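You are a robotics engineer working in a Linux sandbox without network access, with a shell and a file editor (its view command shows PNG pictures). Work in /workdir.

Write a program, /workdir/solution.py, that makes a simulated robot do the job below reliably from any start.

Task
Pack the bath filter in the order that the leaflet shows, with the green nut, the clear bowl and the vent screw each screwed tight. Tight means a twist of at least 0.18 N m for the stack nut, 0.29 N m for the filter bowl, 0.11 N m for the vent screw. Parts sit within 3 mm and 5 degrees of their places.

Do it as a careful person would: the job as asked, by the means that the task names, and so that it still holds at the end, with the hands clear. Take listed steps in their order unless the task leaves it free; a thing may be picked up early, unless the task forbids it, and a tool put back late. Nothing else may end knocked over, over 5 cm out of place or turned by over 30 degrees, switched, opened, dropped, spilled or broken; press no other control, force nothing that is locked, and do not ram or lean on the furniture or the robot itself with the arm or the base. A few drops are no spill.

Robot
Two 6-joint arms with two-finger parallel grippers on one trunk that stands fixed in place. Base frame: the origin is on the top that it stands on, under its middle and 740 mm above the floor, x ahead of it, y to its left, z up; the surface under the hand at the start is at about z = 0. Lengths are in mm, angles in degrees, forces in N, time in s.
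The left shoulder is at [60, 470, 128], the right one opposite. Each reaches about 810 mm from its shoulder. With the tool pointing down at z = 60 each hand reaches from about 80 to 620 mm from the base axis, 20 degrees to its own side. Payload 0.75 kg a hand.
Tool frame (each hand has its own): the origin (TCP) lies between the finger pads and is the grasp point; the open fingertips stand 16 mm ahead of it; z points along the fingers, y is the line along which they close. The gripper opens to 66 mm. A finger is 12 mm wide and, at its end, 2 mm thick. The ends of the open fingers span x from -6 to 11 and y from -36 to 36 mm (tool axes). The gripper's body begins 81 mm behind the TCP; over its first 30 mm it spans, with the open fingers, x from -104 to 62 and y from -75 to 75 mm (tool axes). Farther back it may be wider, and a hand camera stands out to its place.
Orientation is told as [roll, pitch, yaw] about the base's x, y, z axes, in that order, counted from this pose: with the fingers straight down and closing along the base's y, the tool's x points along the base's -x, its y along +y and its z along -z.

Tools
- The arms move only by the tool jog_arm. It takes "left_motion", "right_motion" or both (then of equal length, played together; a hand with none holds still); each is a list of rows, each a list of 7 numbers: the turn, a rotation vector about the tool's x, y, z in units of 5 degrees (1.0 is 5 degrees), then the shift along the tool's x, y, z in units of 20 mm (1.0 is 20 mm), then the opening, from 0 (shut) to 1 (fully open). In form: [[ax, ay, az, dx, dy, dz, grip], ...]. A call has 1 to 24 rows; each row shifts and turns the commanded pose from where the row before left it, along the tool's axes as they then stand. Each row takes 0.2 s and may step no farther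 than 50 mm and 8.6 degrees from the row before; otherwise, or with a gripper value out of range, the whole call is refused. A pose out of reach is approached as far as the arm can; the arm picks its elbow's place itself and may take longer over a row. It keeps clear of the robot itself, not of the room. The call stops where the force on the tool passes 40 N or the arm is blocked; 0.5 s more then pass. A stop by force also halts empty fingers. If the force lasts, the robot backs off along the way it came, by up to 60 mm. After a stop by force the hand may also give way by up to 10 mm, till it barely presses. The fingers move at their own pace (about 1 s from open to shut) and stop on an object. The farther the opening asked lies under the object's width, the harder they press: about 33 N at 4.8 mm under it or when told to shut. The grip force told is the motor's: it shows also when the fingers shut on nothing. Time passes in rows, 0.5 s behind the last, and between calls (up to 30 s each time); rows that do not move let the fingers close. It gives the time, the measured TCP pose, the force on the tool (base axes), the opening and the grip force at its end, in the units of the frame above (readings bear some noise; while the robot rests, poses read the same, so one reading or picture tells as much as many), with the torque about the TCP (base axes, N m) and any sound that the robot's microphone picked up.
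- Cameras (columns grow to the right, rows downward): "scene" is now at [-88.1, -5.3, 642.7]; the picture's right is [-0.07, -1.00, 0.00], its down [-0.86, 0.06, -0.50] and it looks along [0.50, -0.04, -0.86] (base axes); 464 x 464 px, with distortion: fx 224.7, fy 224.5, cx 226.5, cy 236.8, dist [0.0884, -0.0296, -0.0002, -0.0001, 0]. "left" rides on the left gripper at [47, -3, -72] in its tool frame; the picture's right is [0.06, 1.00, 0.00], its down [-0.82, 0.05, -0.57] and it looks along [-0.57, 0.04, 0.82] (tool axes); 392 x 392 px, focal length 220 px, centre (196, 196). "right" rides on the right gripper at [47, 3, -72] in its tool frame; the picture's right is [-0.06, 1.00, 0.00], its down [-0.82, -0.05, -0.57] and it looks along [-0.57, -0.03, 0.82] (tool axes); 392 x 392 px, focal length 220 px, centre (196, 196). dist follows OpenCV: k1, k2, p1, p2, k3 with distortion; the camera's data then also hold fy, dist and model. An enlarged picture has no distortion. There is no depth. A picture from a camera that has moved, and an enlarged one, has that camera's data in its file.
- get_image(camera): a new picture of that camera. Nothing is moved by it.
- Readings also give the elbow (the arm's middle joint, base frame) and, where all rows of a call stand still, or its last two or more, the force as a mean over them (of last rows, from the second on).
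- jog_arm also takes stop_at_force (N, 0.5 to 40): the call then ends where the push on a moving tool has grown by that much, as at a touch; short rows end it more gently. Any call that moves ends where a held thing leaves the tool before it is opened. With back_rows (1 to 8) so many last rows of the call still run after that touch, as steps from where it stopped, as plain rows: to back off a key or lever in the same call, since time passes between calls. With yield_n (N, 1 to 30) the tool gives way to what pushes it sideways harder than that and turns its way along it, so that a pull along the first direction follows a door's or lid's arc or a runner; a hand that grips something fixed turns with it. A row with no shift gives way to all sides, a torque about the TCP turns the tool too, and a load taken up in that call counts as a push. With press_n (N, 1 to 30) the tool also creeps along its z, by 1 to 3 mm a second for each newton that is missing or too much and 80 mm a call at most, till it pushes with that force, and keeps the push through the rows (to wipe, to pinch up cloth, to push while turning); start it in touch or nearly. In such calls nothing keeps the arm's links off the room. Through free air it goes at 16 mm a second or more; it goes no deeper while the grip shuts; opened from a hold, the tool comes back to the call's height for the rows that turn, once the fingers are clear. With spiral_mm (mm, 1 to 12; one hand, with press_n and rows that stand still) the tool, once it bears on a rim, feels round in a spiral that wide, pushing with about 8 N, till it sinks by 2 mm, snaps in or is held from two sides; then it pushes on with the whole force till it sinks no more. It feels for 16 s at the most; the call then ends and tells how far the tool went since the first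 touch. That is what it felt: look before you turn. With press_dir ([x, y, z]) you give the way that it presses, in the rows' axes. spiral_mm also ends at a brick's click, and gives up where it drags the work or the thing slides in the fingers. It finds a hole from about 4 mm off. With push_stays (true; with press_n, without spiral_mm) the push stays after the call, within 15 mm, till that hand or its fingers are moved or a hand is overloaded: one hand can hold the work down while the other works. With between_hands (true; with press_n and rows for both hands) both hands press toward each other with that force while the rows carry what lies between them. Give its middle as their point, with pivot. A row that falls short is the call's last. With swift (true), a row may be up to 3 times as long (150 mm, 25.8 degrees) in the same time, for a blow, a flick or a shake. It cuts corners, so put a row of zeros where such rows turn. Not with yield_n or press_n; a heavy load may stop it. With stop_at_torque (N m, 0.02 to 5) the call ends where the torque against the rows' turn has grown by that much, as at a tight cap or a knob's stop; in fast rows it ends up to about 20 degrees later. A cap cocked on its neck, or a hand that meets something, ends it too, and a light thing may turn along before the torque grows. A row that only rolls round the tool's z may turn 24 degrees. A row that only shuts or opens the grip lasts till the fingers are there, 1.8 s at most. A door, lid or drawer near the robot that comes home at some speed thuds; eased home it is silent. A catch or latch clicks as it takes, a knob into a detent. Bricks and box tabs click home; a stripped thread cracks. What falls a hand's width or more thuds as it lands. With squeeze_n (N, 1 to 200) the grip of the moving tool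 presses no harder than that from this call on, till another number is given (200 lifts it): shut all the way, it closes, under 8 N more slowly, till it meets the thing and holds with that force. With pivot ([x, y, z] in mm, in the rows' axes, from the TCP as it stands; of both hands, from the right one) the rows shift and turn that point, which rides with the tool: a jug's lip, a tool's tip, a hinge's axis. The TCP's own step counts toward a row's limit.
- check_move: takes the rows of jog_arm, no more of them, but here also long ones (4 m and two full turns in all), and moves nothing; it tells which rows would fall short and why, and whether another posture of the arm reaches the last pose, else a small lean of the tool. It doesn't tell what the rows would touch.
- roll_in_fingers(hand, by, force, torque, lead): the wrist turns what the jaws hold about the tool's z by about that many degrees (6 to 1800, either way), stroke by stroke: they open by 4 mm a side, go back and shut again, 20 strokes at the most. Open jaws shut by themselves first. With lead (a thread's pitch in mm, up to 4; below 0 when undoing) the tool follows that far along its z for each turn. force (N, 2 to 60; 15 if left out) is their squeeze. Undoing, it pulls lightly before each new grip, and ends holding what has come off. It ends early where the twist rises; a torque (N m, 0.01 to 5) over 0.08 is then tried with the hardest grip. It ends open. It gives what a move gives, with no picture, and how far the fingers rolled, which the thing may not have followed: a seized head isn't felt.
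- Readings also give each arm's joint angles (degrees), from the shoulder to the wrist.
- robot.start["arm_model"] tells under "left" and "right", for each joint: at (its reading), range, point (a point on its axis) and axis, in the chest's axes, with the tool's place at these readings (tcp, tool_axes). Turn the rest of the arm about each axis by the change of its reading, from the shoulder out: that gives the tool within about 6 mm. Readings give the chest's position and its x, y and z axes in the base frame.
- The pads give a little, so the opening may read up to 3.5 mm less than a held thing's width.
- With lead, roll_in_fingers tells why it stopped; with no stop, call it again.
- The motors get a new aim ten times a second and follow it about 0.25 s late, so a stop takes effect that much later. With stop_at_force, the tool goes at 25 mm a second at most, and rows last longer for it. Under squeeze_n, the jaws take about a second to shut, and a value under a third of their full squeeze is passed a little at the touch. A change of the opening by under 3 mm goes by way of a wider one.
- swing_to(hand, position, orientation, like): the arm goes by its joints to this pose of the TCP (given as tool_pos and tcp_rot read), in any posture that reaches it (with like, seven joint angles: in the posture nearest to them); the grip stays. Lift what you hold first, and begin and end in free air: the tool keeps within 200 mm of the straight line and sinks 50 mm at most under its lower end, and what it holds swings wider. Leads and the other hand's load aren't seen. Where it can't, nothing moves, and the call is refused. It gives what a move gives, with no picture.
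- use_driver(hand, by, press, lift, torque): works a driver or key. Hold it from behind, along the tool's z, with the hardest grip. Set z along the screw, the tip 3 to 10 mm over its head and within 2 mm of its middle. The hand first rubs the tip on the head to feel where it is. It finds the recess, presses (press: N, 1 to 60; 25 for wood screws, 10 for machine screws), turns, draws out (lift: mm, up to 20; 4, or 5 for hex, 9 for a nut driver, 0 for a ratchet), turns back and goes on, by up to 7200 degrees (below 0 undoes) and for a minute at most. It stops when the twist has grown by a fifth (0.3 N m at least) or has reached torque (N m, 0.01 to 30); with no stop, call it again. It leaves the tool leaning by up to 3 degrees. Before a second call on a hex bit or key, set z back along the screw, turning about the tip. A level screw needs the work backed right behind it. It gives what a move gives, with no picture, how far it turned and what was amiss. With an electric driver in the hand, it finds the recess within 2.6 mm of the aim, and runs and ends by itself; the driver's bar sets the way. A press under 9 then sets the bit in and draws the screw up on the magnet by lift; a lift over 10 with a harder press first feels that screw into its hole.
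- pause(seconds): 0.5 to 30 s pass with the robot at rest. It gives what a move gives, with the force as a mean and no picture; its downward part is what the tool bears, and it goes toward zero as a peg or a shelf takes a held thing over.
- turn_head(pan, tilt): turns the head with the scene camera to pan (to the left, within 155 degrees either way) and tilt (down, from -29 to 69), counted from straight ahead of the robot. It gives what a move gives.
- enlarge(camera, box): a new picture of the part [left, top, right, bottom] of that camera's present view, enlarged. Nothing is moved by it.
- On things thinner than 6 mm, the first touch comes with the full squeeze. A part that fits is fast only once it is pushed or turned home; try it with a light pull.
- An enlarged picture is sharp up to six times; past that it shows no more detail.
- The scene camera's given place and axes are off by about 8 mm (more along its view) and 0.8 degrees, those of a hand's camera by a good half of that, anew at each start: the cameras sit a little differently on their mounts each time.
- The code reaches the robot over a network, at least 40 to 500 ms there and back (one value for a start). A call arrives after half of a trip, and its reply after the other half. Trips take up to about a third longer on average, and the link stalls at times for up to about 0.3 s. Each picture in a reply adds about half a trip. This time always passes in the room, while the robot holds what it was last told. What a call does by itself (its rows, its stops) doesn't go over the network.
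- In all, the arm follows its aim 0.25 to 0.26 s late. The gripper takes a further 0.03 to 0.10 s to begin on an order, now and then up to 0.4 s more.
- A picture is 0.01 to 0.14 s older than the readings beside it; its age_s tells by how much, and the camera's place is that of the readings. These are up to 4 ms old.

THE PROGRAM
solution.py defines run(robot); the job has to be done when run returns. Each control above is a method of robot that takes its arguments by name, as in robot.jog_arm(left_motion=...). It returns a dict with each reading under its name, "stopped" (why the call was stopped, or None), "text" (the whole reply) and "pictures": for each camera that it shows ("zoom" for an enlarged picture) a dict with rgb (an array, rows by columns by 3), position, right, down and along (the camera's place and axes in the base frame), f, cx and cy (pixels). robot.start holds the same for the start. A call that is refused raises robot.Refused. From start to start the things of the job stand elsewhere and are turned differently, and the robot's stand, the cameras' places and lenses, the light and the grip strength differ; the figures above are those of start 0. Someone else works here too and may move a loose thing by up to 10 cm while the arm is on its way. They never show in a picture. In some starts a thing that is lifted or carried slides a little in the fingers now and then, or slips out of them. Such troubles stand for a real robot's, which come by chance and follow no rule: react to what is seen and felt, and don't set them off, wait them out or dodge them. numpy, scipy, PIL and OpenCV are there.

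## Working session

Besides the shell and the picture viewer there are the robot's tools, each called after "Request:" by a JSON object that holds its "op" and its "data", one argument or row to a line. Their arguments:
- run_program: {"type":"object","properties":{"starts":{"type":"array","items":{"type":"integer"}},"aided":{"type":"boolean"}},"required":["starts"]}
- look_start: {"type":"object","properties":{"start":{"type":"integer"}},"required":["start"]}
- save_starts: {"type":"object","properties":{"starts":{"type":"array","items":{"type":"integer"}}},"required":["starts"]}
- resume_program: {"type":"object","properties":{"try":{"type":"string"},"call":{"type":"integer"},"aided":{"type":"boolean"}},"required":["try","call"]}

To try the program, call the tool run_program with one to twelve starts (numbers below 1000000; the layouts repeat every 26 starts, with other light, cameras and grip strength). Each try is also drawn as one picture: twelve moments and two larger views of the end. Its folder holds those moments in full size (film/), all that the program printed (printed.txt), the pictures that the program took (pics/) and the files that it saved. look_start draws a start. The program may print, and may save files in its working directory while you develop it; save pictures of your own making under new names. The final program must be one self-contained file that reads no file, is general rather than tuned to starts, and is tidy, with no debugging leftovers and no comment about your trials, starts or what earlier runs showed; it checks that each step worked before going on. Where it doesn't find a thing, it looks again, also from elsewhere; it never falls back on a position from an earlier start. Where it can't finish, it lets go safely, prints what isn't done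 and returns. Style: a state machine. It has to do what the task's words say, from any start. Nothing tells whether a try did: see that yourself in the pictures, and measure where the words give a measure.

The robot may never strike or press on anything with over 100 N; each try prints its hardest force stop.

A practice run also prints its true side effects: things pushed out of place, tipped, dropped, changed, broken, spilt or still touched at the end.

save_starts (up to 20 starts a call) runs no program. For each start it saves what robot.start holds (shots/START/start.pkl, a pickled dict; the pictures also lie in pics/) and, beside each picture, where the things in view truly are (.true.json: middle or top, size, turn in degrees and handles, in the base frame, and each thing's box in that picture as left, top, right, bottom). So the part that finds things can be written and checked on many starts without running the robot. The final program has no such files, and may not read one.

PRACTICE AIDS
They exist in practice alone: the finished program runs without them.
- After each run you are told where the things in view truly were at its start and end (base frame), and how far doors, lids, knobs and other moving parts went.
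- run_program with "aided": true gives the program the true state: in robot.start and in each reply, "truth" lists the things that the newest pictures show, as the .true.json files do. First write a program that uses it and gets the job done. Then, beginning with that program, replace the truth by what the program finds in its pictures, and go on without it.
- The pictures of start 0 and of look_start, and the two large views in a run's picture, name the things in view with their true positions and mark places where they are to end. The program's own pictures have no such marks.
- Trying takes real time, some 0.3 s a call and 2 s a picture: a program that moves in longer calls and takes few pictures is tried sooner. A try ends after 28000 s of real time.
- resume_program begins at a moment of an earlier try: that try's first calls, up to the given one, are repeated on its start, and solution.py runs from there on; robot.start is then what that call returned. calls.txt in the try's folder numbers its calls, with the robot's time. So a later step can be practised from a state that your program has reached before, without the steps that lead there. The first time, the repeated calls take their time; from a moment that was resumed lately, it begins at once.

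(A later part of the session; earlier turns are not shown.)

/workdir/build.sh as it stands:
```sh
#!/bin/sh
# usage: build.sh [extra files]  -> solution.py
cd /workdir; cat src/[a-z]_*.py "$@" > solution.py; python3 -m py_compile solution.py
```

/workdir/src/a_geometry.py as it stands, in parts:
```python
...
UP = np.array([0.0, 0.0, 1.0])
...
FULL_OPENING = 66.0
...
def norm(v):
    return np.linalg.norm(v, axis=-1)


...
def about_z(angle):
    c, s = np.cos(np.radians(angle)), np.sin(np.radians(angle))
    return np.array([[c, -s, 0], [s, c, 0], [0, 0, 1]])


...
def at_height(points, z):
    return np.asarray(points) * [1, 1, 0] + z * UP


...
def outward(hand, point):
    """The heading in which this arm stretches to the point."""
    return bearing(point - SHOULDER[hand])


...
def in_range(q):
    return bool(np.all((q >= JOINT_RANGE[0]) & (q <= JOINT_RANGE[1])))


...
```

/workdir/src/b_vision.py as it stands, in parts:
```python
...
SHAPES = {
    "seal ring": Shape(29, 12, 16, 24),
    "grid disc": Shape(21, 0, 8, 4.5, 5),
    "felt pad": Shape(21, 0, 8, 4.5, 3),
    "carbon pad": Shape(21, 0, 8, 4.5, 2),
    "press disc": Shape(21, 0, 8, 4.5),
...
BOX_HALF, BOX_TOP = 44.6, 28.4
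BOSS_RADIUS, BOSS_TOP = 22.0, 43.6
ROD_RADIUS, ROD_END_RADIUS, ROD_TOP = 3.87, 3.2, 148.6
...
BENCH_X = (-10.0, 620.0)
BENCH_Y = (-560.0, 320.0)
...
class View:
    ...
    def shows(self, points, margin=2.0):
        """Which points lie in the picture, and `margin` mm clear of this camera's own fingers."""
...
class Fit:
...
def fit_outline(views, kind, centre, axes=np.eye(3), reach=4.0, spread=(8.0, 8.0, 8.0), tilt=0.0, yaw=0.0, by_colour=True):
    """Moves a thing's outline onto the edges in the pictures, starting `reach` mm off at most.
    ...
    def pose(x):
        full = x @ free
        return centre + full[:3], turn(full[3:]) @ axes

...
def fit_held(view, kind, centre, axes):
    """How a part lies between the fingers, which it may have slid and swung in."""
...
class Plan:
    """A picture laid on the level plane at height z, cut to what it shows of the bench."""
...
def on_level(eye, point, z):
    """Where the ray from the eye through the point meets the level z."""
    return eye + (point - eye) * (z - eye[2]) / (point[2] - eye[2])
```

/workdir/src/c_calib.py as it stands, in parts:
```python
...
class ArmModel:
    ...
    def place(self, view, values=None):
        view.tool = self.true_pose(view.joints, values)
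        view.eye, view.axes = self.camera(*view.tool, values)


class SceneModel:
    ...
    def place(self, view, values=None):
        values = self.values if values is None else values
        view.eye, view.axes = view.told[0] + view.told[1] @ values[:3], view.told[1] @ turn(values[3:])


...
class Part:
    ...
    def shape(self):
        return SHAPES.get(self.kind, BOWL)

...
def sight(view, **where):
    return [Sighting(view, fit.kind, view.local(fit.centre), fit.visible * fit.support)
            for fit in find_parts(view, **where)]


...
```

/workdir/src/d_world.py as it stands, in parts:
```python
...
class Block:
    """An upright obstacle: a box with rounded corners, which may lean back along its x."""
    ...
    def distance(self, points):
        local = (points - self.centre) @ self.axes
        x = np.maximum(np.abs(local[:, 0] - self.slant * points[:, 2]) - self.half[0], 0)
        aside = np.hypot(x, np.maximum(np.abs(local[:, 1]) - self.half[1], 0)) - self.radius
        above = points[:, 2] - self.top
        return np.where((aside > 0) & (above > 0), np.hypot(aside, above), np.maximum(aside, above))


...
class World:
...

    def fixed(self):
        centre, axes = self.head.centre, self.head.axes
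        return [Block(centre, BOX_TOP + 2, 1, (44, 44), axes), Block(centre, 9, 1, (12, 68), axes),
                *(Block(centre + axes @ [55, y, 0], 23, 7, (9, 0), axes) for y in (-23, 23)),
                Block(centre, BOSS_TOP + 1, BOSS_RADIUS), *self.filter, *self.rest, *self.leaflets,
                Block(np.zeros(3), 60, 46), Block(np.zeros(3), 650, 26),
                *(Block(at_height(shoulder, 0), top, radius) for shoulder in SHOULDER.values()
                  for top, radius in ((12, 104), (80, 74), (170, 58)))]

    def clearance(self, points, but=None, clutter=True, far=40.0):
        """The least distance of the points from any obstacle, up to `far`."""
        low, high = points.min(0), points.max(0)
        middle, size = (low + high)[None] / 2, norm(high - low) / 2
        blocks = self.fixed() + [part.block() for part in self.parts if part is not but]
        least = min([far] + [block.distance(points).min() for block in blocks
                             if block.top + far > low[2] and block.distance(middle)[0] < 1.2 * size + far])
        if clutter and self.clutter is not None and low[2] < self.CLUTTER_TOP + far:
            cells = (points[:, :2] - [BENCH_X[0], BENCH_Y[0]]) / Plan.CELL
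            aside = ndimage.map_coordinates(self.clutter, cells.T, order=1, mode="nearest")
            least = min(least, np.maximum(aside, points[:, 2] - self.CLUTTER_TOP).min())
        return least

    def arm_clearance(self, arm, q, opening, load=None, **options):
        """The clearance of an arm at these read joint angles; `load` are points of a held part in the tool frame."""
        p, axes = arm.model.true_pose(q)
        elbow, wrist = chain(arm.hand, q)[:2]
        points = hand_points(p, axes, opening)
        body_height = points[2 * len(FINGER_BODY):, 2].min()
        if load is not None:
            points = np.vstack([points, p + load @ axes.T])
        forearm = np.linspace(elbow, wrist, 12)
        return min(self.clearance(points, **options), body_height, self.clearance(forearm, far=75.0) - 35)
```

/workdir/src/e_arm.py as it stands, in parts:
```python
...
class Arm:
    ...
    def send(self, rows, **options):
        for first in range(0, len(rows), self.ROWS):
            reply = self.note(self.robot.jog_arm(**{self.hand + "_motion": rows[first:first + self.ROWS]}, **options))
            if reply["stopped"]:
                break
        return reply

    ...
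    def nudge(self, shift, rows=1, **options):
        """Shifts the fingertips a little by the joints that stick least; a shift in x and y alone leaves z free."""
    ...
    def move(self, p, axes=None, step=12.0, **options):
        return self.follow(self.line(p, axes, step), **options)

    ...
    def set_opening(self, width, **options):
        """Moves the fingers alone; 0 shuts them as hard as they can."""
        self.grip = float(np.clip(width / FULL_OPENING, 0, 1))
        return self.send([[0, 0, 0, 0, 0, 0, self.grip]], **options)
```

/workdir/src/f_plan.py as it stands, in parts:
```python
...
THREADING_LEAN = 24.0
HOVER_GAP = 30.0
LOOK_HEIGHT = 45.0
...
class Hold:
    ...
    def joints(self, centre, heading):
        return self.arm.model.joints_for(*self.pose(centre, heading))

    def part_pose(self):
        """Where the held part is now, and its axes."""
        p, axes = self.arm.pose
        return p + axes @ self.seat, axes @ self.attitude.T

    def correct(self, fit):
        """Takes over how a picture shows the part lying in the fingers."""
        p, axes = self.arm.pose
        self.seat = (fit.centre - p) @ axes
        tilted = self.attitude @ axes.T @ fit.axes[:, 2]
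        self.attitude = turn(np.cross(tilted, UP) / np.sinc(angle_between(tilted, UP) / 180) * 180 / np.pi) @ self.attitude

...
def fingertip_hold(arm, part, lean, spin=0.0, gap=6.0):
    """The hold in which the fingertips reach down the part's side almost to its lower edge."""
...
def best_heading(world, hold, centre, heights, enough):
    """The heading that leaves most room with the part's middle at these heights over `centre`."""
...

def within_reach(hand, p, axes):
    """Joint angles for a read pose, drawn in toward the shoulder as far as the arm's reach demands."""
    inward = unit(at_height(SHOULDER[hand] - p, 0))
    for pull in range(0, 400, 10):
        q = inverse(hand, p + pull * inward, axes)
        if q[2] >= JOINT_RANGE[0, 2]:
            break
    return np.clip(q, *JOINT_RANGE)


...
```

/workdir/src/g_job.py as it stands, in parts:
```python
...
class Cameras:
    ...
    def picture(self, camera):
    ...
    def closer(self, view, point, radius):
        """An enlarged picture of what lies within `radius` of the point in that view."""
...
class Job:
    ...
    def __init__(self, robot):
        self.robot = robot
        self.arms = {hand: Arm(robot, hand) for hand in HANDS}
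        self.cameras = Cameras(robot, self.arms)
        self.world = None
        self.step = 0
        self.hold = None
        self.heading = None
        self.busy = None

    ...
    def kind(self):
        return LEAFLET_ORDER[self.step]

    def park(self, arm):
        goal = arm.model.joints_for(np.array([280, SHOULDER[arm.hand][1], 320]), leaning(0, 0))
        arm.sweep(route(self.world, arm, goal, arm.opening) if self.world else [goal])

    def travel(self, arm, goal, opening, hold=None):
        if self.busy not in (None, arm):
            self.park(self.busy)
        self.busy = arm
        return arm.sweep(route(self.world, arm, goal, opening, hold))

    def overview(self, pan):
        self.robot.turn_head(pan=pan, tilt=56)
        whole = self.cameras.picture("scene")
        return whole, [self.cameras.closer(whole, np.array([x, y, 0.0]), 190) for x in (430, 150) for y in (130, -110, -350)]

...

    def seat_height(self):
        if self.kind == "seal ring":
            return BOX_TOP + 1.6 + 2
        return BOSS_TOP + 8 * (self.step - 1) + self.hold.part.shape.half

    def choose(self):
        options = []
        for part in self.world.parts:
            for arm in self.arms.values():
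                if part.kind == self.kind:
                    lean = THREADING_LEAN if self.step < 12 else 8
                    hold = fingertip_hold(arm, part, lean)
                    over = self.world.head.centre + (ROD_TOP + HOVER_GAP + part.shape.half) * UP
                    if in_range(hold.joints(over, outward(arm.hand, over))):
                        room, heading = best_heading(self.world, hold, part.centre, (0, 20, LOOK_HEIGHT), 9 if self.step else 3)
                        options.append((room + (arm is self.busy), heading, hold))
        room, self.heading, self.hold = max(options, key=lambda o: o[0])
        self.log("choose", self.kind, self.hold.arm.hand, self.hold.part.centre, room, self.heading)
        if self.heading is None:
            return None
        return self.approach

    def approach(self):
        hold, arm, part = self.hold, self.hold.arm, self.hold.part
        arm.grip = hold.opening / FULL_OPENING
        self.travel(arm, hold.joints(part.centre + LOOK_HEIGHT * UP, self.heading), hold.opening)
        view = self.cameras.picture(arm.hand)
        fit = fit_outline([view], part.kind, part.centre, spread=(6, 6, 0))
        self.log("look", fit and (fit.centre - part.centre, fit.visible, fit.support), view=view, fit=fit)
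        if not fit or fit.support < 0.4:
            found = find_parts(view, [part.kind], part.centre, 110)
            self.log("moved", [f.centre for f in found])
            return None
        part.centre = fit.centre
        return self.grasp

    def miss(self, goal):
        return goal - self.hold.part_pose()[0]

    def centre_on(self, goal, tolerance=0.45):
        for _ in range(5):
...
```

```bash
cd /workdir && sed -i 's/"seal ring": Shape(29, 12, 16, 24)/"seal ring": Shape(28.8, 12, 15.6, 24.2)/' src/b_vision.py && python3 - <<'E'
p='/workdir/src/d_world.py';s=open(p).read()
s=s.replace('''    def fixed(self):
''','''    def notice(self, view, **where):
        """Brings the loose parts up to date with a picture; gives those that it shows."""
        shown = []
        for sighting in sorted(sight(view, **where), key=lambda s: -s.quality):
            spot = sighting.spot()
            ray = np.linspace(spot, on_level(view.eye, spot, min(view.eye[2], ROD_TOP)), 20)
            if min(block.distance(ray).min() for block in self.filter + self.leaflets) < 0:
                continue
            part = min((p for p in self.parts if p.kind == sighting.kind), key=lambda p: norm(p.centre - spot), default=None)
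            if part is None or norm(part.centre - spot) > 25:
                if sighting.quality < 0.6:
                    continue
                part = Part(sighting.kind, spot)
                self.parts.append(part)
            elif norm(part.centre - spot) > 0.02 * norm(spot - view.eye):
                part.centre = spot
            shown.append(part)
        return shown

    def fixed(self):
''')
open(p,'w').write(s)
p='/workdir/src/f_plan.py';s=open(p).read()
s=s.replace("HOVER_GAP = 30.0","HOVER_GAP = 32.0")
s=s.replace('''def within_reach(''','''def best_grasp(world, holds):
    """Of these holds, the one that leaves most room for picking its part up: room, heading, hold."""
    options = [(*best_heading(world, hold, hold.part.centre, (0, 20, LOOK_HEIGHT), 8), hold) for hold in holds]
    return max(options, key=lambda option: option[0], default=(-np.inf, None, None))


def free_spots(world, part, near):
    """Places on the bench with room all round for this part, the nearest first."""
    grid = np.stack(np.meshgrid(np.arange(110, 470, 15.0), np.arange(-350, 220, 15.0), [part.shape.half]), -1).reshape(-1, 3)
    room = np.minimum(world.distances(at_height(grid, -99), but=part) - part.shape.radius, 45)
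    order = np.argsort(norm(grid - near) - 8 * room)
    return [grid[k] for k in order if room[k] > 10 and norm(grid[k] - part.centre) > 25]


def within_reach(''')
open(p,'w').write(s)
p='/workdir/src/d_world.py';s=open(p).read()
old=s[s.index("    def clearance("):s.index("    def arm_clearance(")]
new='''    def distances(self, points, but=None, far=np.inf):
        """How far each point is from the nearest obstacle, up to `far`."""
        low, high = points.min(0), points.max(0)
        middle, size = (low + high)[None] / 2, norm(high - low) / 2
        least = np.full(len(points), far)
        for block in self.fixed() + [part.block() for part in self.parts if part is not but]:
            if block.top + far > low[2] and block.distance(middle)[0] < 1.2 * size + far:
                least = np.minimum(least, block.distance(points))
        if self.clutter is not None and low[2] < self.CLUTTER_TOP + far:
            cells = (points[:, :2] - [BENCH_X[0], BENCH_Y[0]]) / Plan.CELL
            aside = ndimage.map_coordinates(self.clutter, cells.T, order=1, mode="nearest")
            least = np.minimum(least, np.maximum(aside, points[:, 2] - self.CLUTTER_TOP))
        return least

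'''
s=s.replace(old,new)
s=s.replace("def arm_clearance(self, arm, q, opening, load=None, **options):","def arm_clearance(self, arm, q, opening, load=None, but=None):")
s=s.replace("return min(self.clearance(points, **options), body_height, self.clearance(forearm, far=75.0) - 35)","return min(self.distances(points, but, 40.0).min(), body_height, self.distances(forearm, but, 75.0).min() - 35)")
open(p,'w').write(s)

p='/workdir/src/g_job.py';s=open(p).read()
s=s[:s.index("    def seat_height(")]+'''    def seat_height(self):
        if self.kind == "seal ring":
            return BOX_TOP + 1.6 + SHAPES[self.kind].half
        return BOSS_TOP + 8 * (self.step - 1) + SHAPES[self.kind].half

    def hover(self, part):
        return self.world.head.centre + (ROD_TOP + HOVER_GAP + part.shape.half) * UP

    def working_holds(self, part):
        """The holds in which this part can be put in its place."""
        lean = THREADING_LEAN if self.step < 12 else 8
        holds = [fingertip_hold(arm, part, lean) for arm in sorted(self.arms.values(), key=lambda arm: arm is not self.busy)]
        return [hold for hold in holds if in_range(hold.joints(self.hover(part), outward(hold.arm.hand, self.hover(part))))]

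    def miss(self, goal):
        return goal - self.hold.part_pose()[0]

    def bring(self, goal, step=8.0):
        return self.hold.arm.move(*self.hold.pose(goal, self.heading), step=step)

    def centre_on(self, goal, tolerance):
        for _ in range(3):
            miss = self.miss(goal)[:2]
            self.log("  centre", self.miss(goal) @ about_z(self.heading))
            if norm(miss) < tolerance:
                break
            self.hold.arm.nudge(0.85 * miss)

    def sink_to(self, goal):
        for _ in range(4):
            miss = self.miss(goal)
            self.log("  sink", miss @ about_z(self.heading))
            if miss[2] > -1.0:
                break
            self.hold.arm.nudge(0.9 * miss, rows=int(-miss[2] / 2) + 1, learn=0.15)

    def holding(self):
        return abs(self.hold.arm.opening - 2 * self.hold.part.shape.radius + 2.5) < 5

    def choose(self):
        self.tries += 1
        if self.tries > 8:
            return None
        parts = [part for part in self.world.parts if part.kind == self.kind]
        if not parts:
            return self.search
        room, self.heading, self.hold = best_grasp(self.world, [hold for part in parts for hold in self.working_holds(part)])
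        self.aside = room < 2
        if self.aside:
            others = [fingertip_hold(arm, part, lean, spin, 5) for lean, spin in ((24, 0), (10, 0), (0, 0), (20, 180), (15, 90), (15, -90))
                      for part in parts for arm in self.arms.values()]
            room, self.heading, self.hold = best_grasp(self.world, others)
        self.log("choose", self.kind, self.hold.arm.hand, self.hold.part.centre, room, self.heading, self.aside)
        return self.approach if room > 0 else None

    def search(self):
        if self.busy:
            self.park(self.busy)
            self.busy = None
        whole, views = self.overview(-15)
        for view in views:
            self.world.notice(view)
        self.log("search", [(p.kind[:4], p.centre[:2].round()) for p in self.world.parts], view=whole)
        return self.choose

    def approach(self):
        hold, arm, part = self.hold, self.hold.arm, self.hold.part
        arm.grip = hold.opening / FULL_OPENING
        planned = part.centre
        self.travel(arm, hold.joints(planned + LOOK_HEIGHT * UP, self.heading), hold.opening)
        view = self.cameras.picture(arm.hand)
        known = len(self.world.parts)
        self.world.notice(view, around=planned, within=90)
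        fit = fit_outline([view], part.kind, part.centre, spread=(6, 6, 3))
        self.log("look", fit and (fit.centre - planned, fit.visible, fit.support), [(p.kind, p.centre) for p in self.world.parts[known:]], view=view, fit=fit)
        if not fit or fit.support < 0.45:
            self.world.parts.remove(part)
            return self.choose if any(p.kind == part.kind for p in self.world.parts[known - 1:]) else self.search
        part.centre = on_level(view.eye, fit.centre, part.centre[2])
        return self.grasp if norm(part.centre - planned) < 4 and len(self.world.parts) == known else self.choose

    def grasp(self):
        hold, arm, part = self.hold, self.hold.arm, self.hold.part
        self.bring(part.centre + (2 * part.shape.half + 4) * UP)
        view = self.cameras.picture(arm.hand)
        fit = fit_outline([view], part.kind, part.centre, reach=2.5, spread=(3, 3, 1.5), by_colour=False)
        self.log("rod", fit and (fit.centre - part.centre, fit.visible, fit.support), view=view, fit=fit)
        if not fit or fit.support < 0.5:
            return self.back_off
        part.centre = on_level(view.eye, fit.centre, part.centre[2])
        self.sink_to(part.centre)
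        self.centre_on(part.centre, 1.2)
        if self.miss(part.centre)[2] < -3:
            return self.back_off
        arm.set_opening(0)
        self.log("shut", arm.opening, self.miss(part.centre))
        if not self.holding():
            return self.back_off
        reply = self.bring(part.centre + LOOK_HEIGHT * UP, 12)
        self.world.parts.remove(part)
        if reply["stopped"] or not self.holding():
            self.log("LOST on lifting", arm.opening, reply["stopped"])
            return self.back_off
        return self.set_aside if self.aside else self.carry

    def back_off(self):
        arm = self.hold.arm
        arm.set_opening(self.hold.opening)
        arm.move(arm.pose[0] + 30 * UP)
        return self.choose if self.hold.part in self.world.parts else self.search

    def set_aside(self):
        hold, arm, part = self.hold, self.hold.arm, self.hold.part
        for spot in free_spots(self.world, part, self.world.head.centre - [120, 0, 0])[:30]:
            spot = at_height(spot, part.shape.middle if part.kind != "seal ring" else part.shape.half)
            room, heading = best_heading(self.world, hold, spot, (0, 20, LOOK_HEIGHT), 8)
            if room > 4 and best_grasp(self.world, self.working_holds(Part(part.kind, spot)))[0] > 4:
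                break
        else:
            return None
        self.heading = heading
        self.log("aside", spot, heading)
        reply = self.travel(arm, hold.joints(spot + LOOK_HEIGHT * UP, heading), arm.opening, hold)
        if reply["stopped"] or not self.holding():
            self.log("LOST on the way aside", arm.opening, reply["stopped"])
            return self.back_off
        self.bring(spot + 9 * UP)
        self.sink_to(spot)
        part.centre = spot
        self.world.parts.append(part)
        return self.back_off

    def carry(self):
        hold, arm = self.hold, self.hold.arm
        self.heading = outward(arm.hand, self.hover(hold.part))
        reply = self.travel(arm, hold.joints(self.hover(hold.part), self.heading), arm.opening, hold)
        if reply["stopped"] or not self.holding():
            self.log("LOST on the way", arm.opening, reply["stopped"], arm.pose[0])
            return self.back_off
        return self.align

    def align(self):
        hold, arm, head = self.hold, self.hold.arm, self.world.head
        view = self.cameras.picture(arm.hand)
        centre, axes = hold.part_pose()
        zoom = self.cameras.closer(view, centre - 12 * UP, 45)
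        fit = fit_held(zoom, hold.part.kind, centre, axes)
        rod = fit_outline([zoom], "rod", head.centre, head.axes, 2.0, (2, 2, 0.5), by_colour=False)
        self.log("held", arm.opening, fit and ((fit.centre - centre) @ about_z(self.heading), fit.tilt, fit.visible, fit.support))
        self.log("rod", rod and ((rod.centre - head.centre) @ about_z(self.heading), rod.visible, rod.support), view=zoom, fit=[rod, fit])
        if not fit or fit.support < 0.55:
            return None
        hold.correct(fit)
        self.axis = rod.centre if rod and rod.support > 0.4 else head.centre
        return self.thread if self.step < 12 else None

    def thread(self):
        hold, arm = self.hold, self.hold.arm
        tip = self.axis + (ROD_TOP + hold.part.shape.half) * UP
        seat = at_height(self.axis, self.seat_height())
        if self.kind == "seal ring":
            tip = at_height(tip, BOSS_TOP + 2)
        self.bring(tip + 9 * UP)
        self.sink_to(tip + 3.5 * UP)
        self.centre_on(tip, 0.6)
        arm.nudge(self.miss(tip - 9 * UP), rows=6, learn=0)
        self.log("entered", self.miss(tip - 9 * UP) @ about_z(self.heading))
        if self.miss(tip)[2] < 4:
            self.log("BLOCKED", view=self.cameras.picture(arm.hand))
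            reply = arm.send([[0, 0, 0, 0, 0, 0, 0]] * 2, press_n=6, spiral_mm=4, press_dir=(-UP @ arm.pose[1]).tolist())
            arm.command = None
            self.log(reply["stopped"], reply["text"][:300], self.miss(tip), view=self.cameras.picture(arm.hand))
            if self.miss(tip)[2] < 4:
                return None
        if self.miss(seat)[2] < -14:
            self.bring(seat + 6 * UP, 7)
        self.sink_to(seat)
        return self.release

    def release(self):
        hold, arm = self.hold, self.hold.arm
        arm.set_opening(hold.opening)
        p, axes = arm.pose
        arm.move(p - 45 * axes[:, 2])
        view = self.cameras.picture(arm.hand)
        expected = at_height(self.world.head.centre, self.seat_height())
        fit = fit_outline([view], self.kind, expected, spread=(1, 1, 3))
        self.log("placed", fit and (fit.centre - expected, fit.visible, fit.support), view=view, fit=fit)
        arm.move(at_height(arm.pose[0] - 25 * axes[:, 2], max(arm.pose[0][2] + 25, 120)))
        self.world.filter = [Block(self.world.head.centre, ROD_TOP + 1, ROD_RADIUS),
                             Block(self.world.head.centre, self.seat_height() + hold.part.shape.half, 21)]
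        self.step += 1
        self.tries = 0
        return self.choose
'''
s=s.replace("        self.step = 0\n","        self.step = self.tries = 0\n")
open(p,'w').write(s)
E
./build.sh devrun.py
```

```text
(no output)
```

Request:
{"op": "run_program", "data": {
  "starts": [0,1,3,4,5,6]
}}

```text
start 0: the program ran to its end; ended at 300 s after 199 calls; force stops 4, the hardest at 49 N; side effects: none; picture: runs/020_start0/film.png
truly, at the start (base frame, mm): seal ring middle [475.0, 100.0, 14.0], turned -90.0 degrees; grid disc middle [361.0, 166.0, 4.0], turned -105.0 degrees; felt pad middle [330.0, -359.0, 4.0], turned 174.0 degrees; grid disc middle [315.0, 66.0, 4.0], turned -96.0 degrees; carbon pad middle [195.0, -247.0, 4.0], turned 160.0 degrees; grid disc middle [187.0, -43.0, 4.0], turned -109.0 degrees; felt pad middle [408.0, 93.0, 4.0], turned -14.0 degrees; grid disc middle [438.0, 181.0, 4.0], turned -64.0 degrees; carbon pad middle [419.0, -140.0, 4.0], turned -101.0 degrees; grid disc middle [239.0, 189.0, 4.0], turned 37.0 degrees; felt pad middle [210.0, -327.0, 4.0], turned 160.0 degrees; press disc middle [316.0, -238.0, 4.0], turned -115.0 degrees; stack nut middle [461.0, -17.0, 7.0], turned -99.0 degrees; filter bowl middle [455.0, -234.0, 65.0], turned -99.0 degrees; vent screw middle [254.0, 69.0, 11.0], turned -8.0 degrees; trial strip middle [333.0, 295.0, 14.0], turned -89.0 degrees
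truly, at the end (base frame, mm): seal ring middle [365.0, -49.0, 32.0], turned -72.0 degrees; grid disc middle [365.0, -50.0, 64.0], turned -127.0 degrees; felt pad middle [330.0, -359.0, 4.0], turned 174.0 degrees; grid disc middle [315.0, 66.0, 4.0], turned -96.0 degrees; carbon pad middle [204.0, -260.0, 4.0], turned 178.0 degrees; grid disc middle [365.0, -50.0, 48.0], turned -92.0 degrees; felt pad middle [365.0, -51.0, 56.0], turned -36.0 degrees; grid disc middle [438.0, 181.0, 4.0], turned -64.0 degrees; carbon pad middle [419.0, -140.0, 4.0], turned -101.0 degrees; grid disc middle [239.0, 189.0, 4.0], turned 37.0 degrees; felt pad middle [210.0, -327.0, 4.0], turned 160.0 degrees; press disc middle [316.0, -238.0, 4.0], turned -115.0 degrees; stack nut middle [461.0, -17.0, 7.0], turned -99.0 degrees; filter bowl middle [455.0, -234.0, 65.0], turned -99.0 degrees; vent screw middle [254.0, 69.0, 11.0], turned -8.0 degrees; trial rack middle [355.0, 530.0, 70.0], turned -90.0 degrees
^^^^^
  File "solution.py", line 1064, in sweep
    return self.follow(np.array([np.interp(pace / pace[-1] * marks[-1], marks, column) for column in stations.T]).T)
           ~~~~~~~~~~~^^^^^^^^^^^^^^^^^^^^^^^^^^^^^^^^^^^^^^^^^^^^^^^^^^^^^^^^^^^^^^^^^^^^^^^^^^^^^^^^^^^^^^^^^^^^^^
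  File "solution.py", line 1026, in follow
    rows += self.rows_to(*forward(self.hand, self.lead(q, sense)))
            ~~~~~~~~~~~~^^^^^^^^^^^^^^^^^^^^^^^^^^^^^^^^^^^^^^^^^^
  File "solution.py", line 1004, in rows_to
    p0, axes0 = self.command
    ^^^^^^^^^
TypeError: cannot unpack non-iterable NoneType object

ended at step 4

start 1: the program ran to its end; ended at 135 s after 118 calls; force stops 0; side effects: none; picture: runs/020_start1/film.png
truly, at the start (base frame, mm): seal ring middle [425.0, 0.0, 14.0], turned -90.0 degrees; grid disc middle [494.0, 132.0, 4.0], turned 112.0 degrees; felt pad middle [132.0, -92.0, 4.0], turned 54.0 degrees; grid disc middle [285.0, 20.0, 4.0], turned 83.0 degrees; carbon pad middle [267.0, -48.0, 4.0], turned 95.0 degrees; grid disc middle [364.0, 89.0, 4.0], turned 127.0 degrees; felt pad middle [44.0, -340.0, 4.0], turned 151.0 degrees; grid disc middle [197.0, 88.0, 4.0], turned -84.0 degrees; carbon pad middle [426.0, -99.0, 4.0], turned 149.0 degrees; grid disc middle [389.0, -270.0, 4.0], turned 36.0 degrees; felt pad middle [211.0, -401.0, 4.0], turned 52.0 degrees; press disc middle [277.0, -294.0, 4.0], turned 27.0 degrees; stack nut middle [229.0, -127.0, 7.0], turned -9.0 degrees; filter bowl middle [310.0, -415.0, 65.0], turned 109.0 degrees; vent screw middle [391.0, -346.0, 11.0], turned 66.0 degrees; trial rack middle [305.0, 430.0, 70.0], turned -90.0 degrees
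truly, at the end (base frame, mm): seal ring middle [449.0, -8.0, 11.0], turned -152.0 degrees; grid disc middle [494.0, 132.0, 4.0], turned 112.0 degrees; felt pad middle [132.0, -92.0, 4.0], turned 54.0 degrees; grid disc middle [285.0, 20.0, 4.0], turned 83.0 degrees; carbon pad middle [267.0, -48.0, 4.0], turned 95.0 degrees; grid disc middle [364.0, 89.0, 4.0], turned 127.0 degrees; felt pad middle [44.0, -340.0, 4.0], turned 151.0 degrees; grid disc middle [197.0, 88.0, 4.0], turned -84.0 degrees; carbon pad middle [426.0, -99.0, 4.0], turned 149.0 degrees; grid disc middle [389.0, -270.0, 4.0], turned 36.0 degrees; felt pad middle [211.0, -401.0, 4.0], turned 52.0 degrees; press disc middle [277.0, -294.0, 4.0], turned 27.0 degrees; stack nut middle [229.0, -127.0, 7.0], turned -9.0 degrees; filter bowl middle [310.0, -415.0, 65.0], turned 109.0 degrees; vent screw middle [391.0, -346.0, 11.0], turned 66.0 degrees; trial rack middle [305.0, 430.0, 70.0], turned -90.0 degrees
ended at step 0

start 3: the program ran to its end; ended at 403 s after 253 calls; force stops 2, the hardest at 47 N; side effects: none; picture: runs/020_start3/film.png
truly, at the start (base frame, mm): seal ring middle [425.0, 150.0, 14.0], turned -90.0 degrees; grid disc middle [309.0, 132.0, 4.0], turned -33.0 degrees; felt pad middle [366.0, -343.0, 4.0], turned -133.0 degrees; grid disc middle [175.0, 55.0, 4.0], turned -161.0 degrees; carbon pad middle [350.0, -226.0, 4.0], turned 9.0 degrees; grid disc middle [273.0, 225.0, 4.0], turned -17.0 degrees; felt pad middle [231.0, -121.0, 4.0], turned -81.0 degrees; grid disc middle [352.0, -107.0, 4.0], turned 28.0 degrees; carbon pad middle [387.0, 48.0, 4.0], turned -54.0 degrees; grid disc middle [399.0, 255.0, 4.0], turned 171.0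 degrees; felt pad middle [65.0, -207.0, 4.0], turned 105.0 degrees; press disc middle [155.0, -99.0, 4.0], turned 123.0 degrees; stack nut middle [424.0, -39.0, 7.0], turned -90.0 degrees; filter bowl middle [246.0, -200.0, 65.0], turned -96.0 degrees; vent screw middle [94.0, 94.0, 11.0], turned -25.0 degrees; trial strip middle [283.0, 345.0, 14.0], turned -89.0 degrees
truly, at the end (base frame, mm): seal ring middle [315.0, 0.0, 32.0], turned -78.0 degrees; grid disc middle [315.0, 0.0, 56.0], turned -39.0 degrees; felt pad middle [366.0, -343.0, 4.0], turned -133.0 degrees; grid disc middle [315.0, -1.0, 48.0], turned -146.0 degrees; carbon pad middle [350.0, -226.0, 4.0], turned 9.0 degrees; grid disc middle [273.0, 225.0, 4.0], turned -17.0 degrees; felt pad middle [470.0, -1.0, 20.0], turned -168.0 degrees; grid disc middle [352.0, -107.0, 4.0], turned 28.0 degrees; carbon pad middle [387.0, 48.0, 4.0], turned -54.0 degrees; grid disc middle [399.0, 255.0, 4.0], turned 171.0 degrees; felt pad middle [65.0, -207.0, 4.0], turned 105.0 degrees; press disc middle [155.0, -99.0, 4.0], turned 123.0 degrees; stack nut middle [424.0, -39.0, 7.0], turned -90.0 degrees; filter bowl middle [246.0, -200.0, 65.0], turned -96.0 degrees; vent screw middle [94.0, 94.0, 11.0], turned -25.0 degrees; trial rack middle [305.0, 580.0, 70.0], turned -90.0 degrees
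ended at step 4

start 4: the program ran to its end; ended at 207 s after 131 calls; force stops 0; side effects: none; picture: runs/020_start4/film.png
truly, at the start (base frame, mm): seal ring middle [425.0, 150.0, 14.0], turned -90.0 degrees; grid disc middle [191.0, 218.0, 4.0], turned 0.0 degrees; felt pad middle [444.0, -256.0, 4.0], turned 136.0 degrees; grid disc middle [260.0, 88.0, 4.0], turned -2.0 degrees; carbon pad middle [383.0, -176.0, 4.0], turned 106.0 degrees; grid disc middle [436.0, 4.0, 4.0], turned -77.0 degrees; felt pad middle [327.0, -346.0, 4.0], turned -2.0 degrees; grid disc middle [176.0, 143.0, 4.0], turned -16.0 degrees; carbon pad middle [73.0, -197.0, 4.0], turned 95.0 degrees; grid disc middle [380.0, 226.0, 4.0], turned -137.0 degrees; felt pad middle [171.0, -154.0, 4.0], turned -130.0 degrees; press disc middle [427.0, -72.0, 4.0], turned 93.0 degrees; stack nut middle [237.0, -126.0, 7.0], turned 103.0 degrees; filter bowl middle [279.0, -199.0, 65.0], turned 90.0 degrees; vent screw middle [332.0, 150.0, 11.0], turned 14.0 degrees; trial strip middle [249.0, 342.0, 14.0], turned -93.0 degrees
truly, at the end (base frame, mm): seal ring middle [315.0, -1.0, 32.0], turned -77.0 degrees; grid disc middle [190.0, 217.0, 4.0], turned 0.0 degrees; felt pad middle [444.0, -256.0, 4.0], turned 136.0 degrees; grid disc middle [276.0, 181.0, 4.0], turned -5.0 degrees; carbon pad middle [383.0, -176.0, 4.0], turned 106.0 degrees; grid disc middle [436.0, 4.0, 4.0], turned -77.0 degrees; felt pad middle [327.0, -346.0, 4.0], turned -2.0 degrees; grid disc middle [176.0, 143.0, 4.0], turned -16.0 degrees; carbon pad middle [73.0, -197.0, 4.0], turned 95.0 degrees; grid disc middle [380.0, 226.0, 4.0], turned -137.0 degrees; felt pad middle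 [171.0, -154.0, 4.0], turned -130.0 degrees; press disc middle [427.0, -72.0, 4.0], turned 93.0 degrees; stack nut middle [237.0, -126.0, 7.0], turned 103.0 degrees; filter bowl middle [279.0, -199.0, 65.0], turned 90.0 degrees; vent screw middle [332.0, 150.0, 11.0], turned 14.0 degrees; trial strip middle [249.0, 342.0, 14.0], turned -93.0 degrees
ended at step 1

start 5: the program ran to its end; ended at 504 s after 349 calls; force stops 0; side effects: none; picture: runs/020_start5/film.png
truly, at the start (base frame, mm): seal ring middle [475.0, 100.0, 14.0], turned -90.0 degrees; grid disc middle [435.0, 205.0, 4.0], turned 85.0 degrees; felt pad middle [490.0, -81.0, 4.0], turned -17.0 degrees; grid disc middle [278.0, 120.0, 4.0], turned -161.0 degrees; carbon pad middle [103.0, -144.0, 4.0], turned 110.0 degrees; grid disc middle [140.0, 179.0, 4.0], turned -75.0 degrees; felt pad middle [332.0, -257.0, 4.0], turned -113.0 degrees; grid disc middle [267.0, 28.0, 4.0], turned -24.0 degrees; carbon pad middle [399.0, -138.0, 4.0], turned 28.0 degrees; grid disc middle [488.0, 15.0, 4.0], turned 159.0 degrees; felt pad middle [176.0, -25.0, 4.0], turned -167.0 degrees; press disc middle [251.0, -214.0, 4.0], turned 81.0 degrees; stack nut middle [178.0, -130.0, 7.0], turned -68.0 degrees; filter bowl middle [474.0, -224.0, 65.0], turned -76.0 degrees; vent screw middle [319.0, -179.0, 11.0], turned 59.0 degrees; trial strip middle [265.0, 292.0, 14.0], turned -93.0 degrees
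truly, at the end (base frame, mm): seal ring middle [366.0, -50.0, 32.0], turned -76.0 degrees; grid disc middle [435.0, 205.0, 4.0], turned 85.0 degrees; felt pad middle [365.0, -50.0, 88.0], turned -7.0 degrees; grid disc middle [365.0, -50.0, 64.0], turned -174.0 degrees; carbon pad middle [366.0, -50.0, 72.0], turned 25.0 degrees; grid disc middle [365.0, -50.0, 96.0], turned -104.0 degrees; felt pad middle [332.0, -257.0, 4.0], turned -113.0 degrees; grid disc middle [365.0, -51.0, 48.0], turned -39.0 degrees; carbon pad middle [402.0, -135.0, 4.0], turned 26.0 degrees; grid disc middle [365.0, -50.0, 80.0], turned 143.0 degrees; felt pad middle [365.0, -50.0, 56.0], turned -174.0 degrees; press disc middle [251.0, -214.0, 4.0], turned 81.0 degrees; stack nut middle [178.0, -130.0, 7.0], turned -68.0 degrees; filter bowl middle [474.0, -224.0, 65.0], turned -76.0 degrees; vent screw middle [319.0, -179.0, 11.0], turned 59.0 degrees; filter leaflet middle [631.0, -87.0, 133.0], turned -90.0 degrees
ended at step 8

start 6: the program ran to its end; ended at 275 s after 174 calls; force stops 1, the hardest at 51 N; side effects: none; picture: runs/020_start6/film.png
truly, at the start (base frame, mm): seal ring middle [475.0, 150.0, 14.0], turned -90.0 degrees; grid disc middle [382.0, 175.0, 4.0], turned -40.0 degrees; felt pad middle [256.0, -268.0, 4.0], turned 136.0 degrees; grid disc middle [160.0, 221.0, 4.0], turned 114.0 degrees; carbon pad middle [71.0, -84.0, 4.0], turned -42.0 degrees; grid disc middle [129.0, 102.0, 4.0], turned 122.0 degrees; felt pad middle [232.0, -140.0, 4.0], turned -121.0 degrees; grid disc middle [151.0, -71.0, 4.0], turned -59.0 degrees; carbon pad middle [442.0, -98.0, 4.0], turned -22.0 degrees; grid disc middle [239.0,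 184.0, 4.0], turned -74.0 degrees; felt pad middle [222.0, 22.0, 4.0], turned -3.0 degrees; press disc middle [454.0, -207.0, 4.0], turned 39.0 degrees; stack nut middle [484.0, 253.0, 7.0], turned 111.0 degrees; filter bowl middle [349.0, -249.0, 65.0], turned 112.0 degrees; vent screw middle [277.0, 87.0, 11.0], turned -51.0 degrees; trial strip middle [367.0, 347.0, 14.0], turned -95.0 degrees
truly, at the end (base frame, mm): seal ring middle [366.0, -1.0, 32.0], turned -71.0 degrees; felt pad middle [256.0, -268.0, 4.0], turned 136.0 degrees; grid disc middle [160.0, 221.0, 4.0], turned 114.0 degrees; carbon pad middle [71.0, -84.0, 4.0], turned -42.0 degrees; grid disc middle [92.0, 98.0, 4.0], turned 110.0 degrees; felt pad middle [232.0, -140.0, 4.0], turned -121.0 degrees; grid disc middle [365.0, -1.0, 48.0], turned -35.0 degrees; carbon pad middle [442.0, -98.0, 4.0], turned -22.0 degrees; grid disc middle [239.0, 184.0, 4.0], turned -74.0 degrees; felt pad middle [365.0, 0.0, 56.0], turned 10.0 degrees; press disc middle [454.0, -207.0, 4.0], turned 39.0 degrees; stack nut middle [484.0, 253.0, 7.0], turned 111.0 degrees; filter bowl middle [349.0, -249.0, 65.0], turned 112.0 degrees; trial strip middle [265.0, 342.0, 14.0], turned -93.0 degrees; rectifier middle [285.0, -635.0, 59.0], turned -90.0 degrees; trial strip middle [299.0, 342.0, 14.0], turned -93.0 degrees
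ended at step 3
```

```bash
cd /workdir; for d in runs/020_*; do echo $d; grep -E "LOST|BLOCKED|aside|search|Error|True$" $d/log.txt | cut -c1-200; tail -n 3 $d/log.txt | cut -c1-200; done
```

```text
runs/020_start0
  70    0.0 BLOCKED [v4]
TypeError: cannot unpack non-iterable NoneType object
    ^^^^^^^^^
TypeError: cannot unpack non-iterable NoneType object

runs/020_start1
  61    0.0 == search 0
  70    0.0 search ((grid, [ 388. -270.]), (grid, [282.  21.]), (grid, [195.  89.]), (grid, [362.  90.]), (grid, [488. 128.]), (felt, [129. -92.]), (felt, [ 210. -401.]), (felt, [  42. -341.]), (carb,
  70    0.0 == search 0
  78    0.0 search ((grid, [ 388. -270.]), (grid, [282.  21.]), (grid, [195.  89.]), (grid, [362.  90.]), (grid, [488. 128.]), (felt, [129. -92.]), (felt, [ 210. -401.]), (felt, [  42. -341.]), (carb,
  78    0.0 == search 0
  86    0.0 search ((grid, [ 388. -270.]), (grid, [282.  21.]), (grid, [195.  89.]), (grid, [362.  90.]), (grid, [488. 128.]), (felt, [129. -92.]), (felt, [ 210. -401.]), (felt, [  42. -341.]), (carb,
  86    0.0 == search 0
  94    0.0 search ((grid, [ 388. -270.]), (grid, [282.  21.]), (grid, [195.  89.]), (grid, [362.  90.]), (grid, [488. 128.]), (felt, [129. -92.]), (felt, [ 210. -401.]), (felt, [  42. -341.]), (carb,
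  94    0.0 == search 0
 102    0.0 search ((grid, [ 388. -270.]), (grid, [282.  21.]), (grid, [195.  89.]), (grid, [362.  90.]), (grid, [488. 128.]), (felt, [129. -92.]), (felt, [ 210. -401.]), (felt, [  42. -341.]), (carb,
 102    0.0 == search 0
 110    0.0 search ((grid, [ 388. -270.]), (grid, [282.  21.]), (grid, [195.  89.]), (grid, [362.  90.]), (grid, [488. 128.]), (felt, [129. -92.]), (felt, [ 210. -401.]), (felt, [  42. -341.]), (carb,
 110    0.0 == search 0
 118    0.0 search ((grid, [ 388. -270.]), (grid, [282.  21.]), (grid, [195.  89.]), (grid, [362.  90.]), (grid, [488. 128.]), (felt, [129. -92.]), (felt, [ 210. -401.]), (felt, [  42. -341.]), (carb,
 110    0.0 == search 0
 118    0.0 search ((grid, [ 388. -270.]), (grid, [282.  21.]), (grid, [195.  89.]), (grid, [362.  90.]), (grid, [488. 128.]), (felt, [129. -92.]), (felt, [ 210. -401.]), (felt, [  42. -341.]), (carb,
 118    0.0 == choose 0
runs/020_start3
  72    0.0 BLOCKED [v4]
 129    0.0 BLOCKED [v14]
 251  400.6   centre [ 0.9  -0.34 -6.17]
 251  400.6 == back_off 4
 253  402.8 == choose 4
runs/020_start4
 128  204.4   centre [ 2.45  2.64 -7.34]
 129  205.2 == back_off 1
 131  207.1 == choose 1
runs/020_start5
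  69    0.0 BLOCKED [v4]
 261  385.8 choose carbon pad right [ 402.13 -132.73    4.  ] 8.00 44.59 True
 271  402.1 choose carbon pad right [ 403.19 -132.88    4.  ] 8.00 44.49 True
 281  415.4 choose carbon pad right [ 403.13 -132.81    4.  ] 8.00 44.50 True
 292  429.6 choose carbon pad right [ 403.09 -132.69    4.  ] 8.00 44.51 True
 302  442.5 choose carbon pad right [ 403.26 -132.85    4.  ] 8.00 44.49 True
 314  457.8 choose carbon pad right [ 403.14 -132.87    4.  ] 8.00 44.49 True
 325  472.5 choose carbon pad right [ 403.98 -132.05    4.  ] 8.00 44.49 True
 337  488.1 choose carbon pad right [ 404.79 -131.6     4.  ] 8.00 44.46 True
 347  501.8   centre [ -0.57  -0.03 -11.06]
 347  501.8 == back_off 8
 349  503.8 == choose 8
runs/020_start6
 172  273.3 == approach 3
 174    0.0 look ([-13.76   3.2  -11.42], 0.58, 0.93) () [v24]
 174    0.0 == choose 3
```

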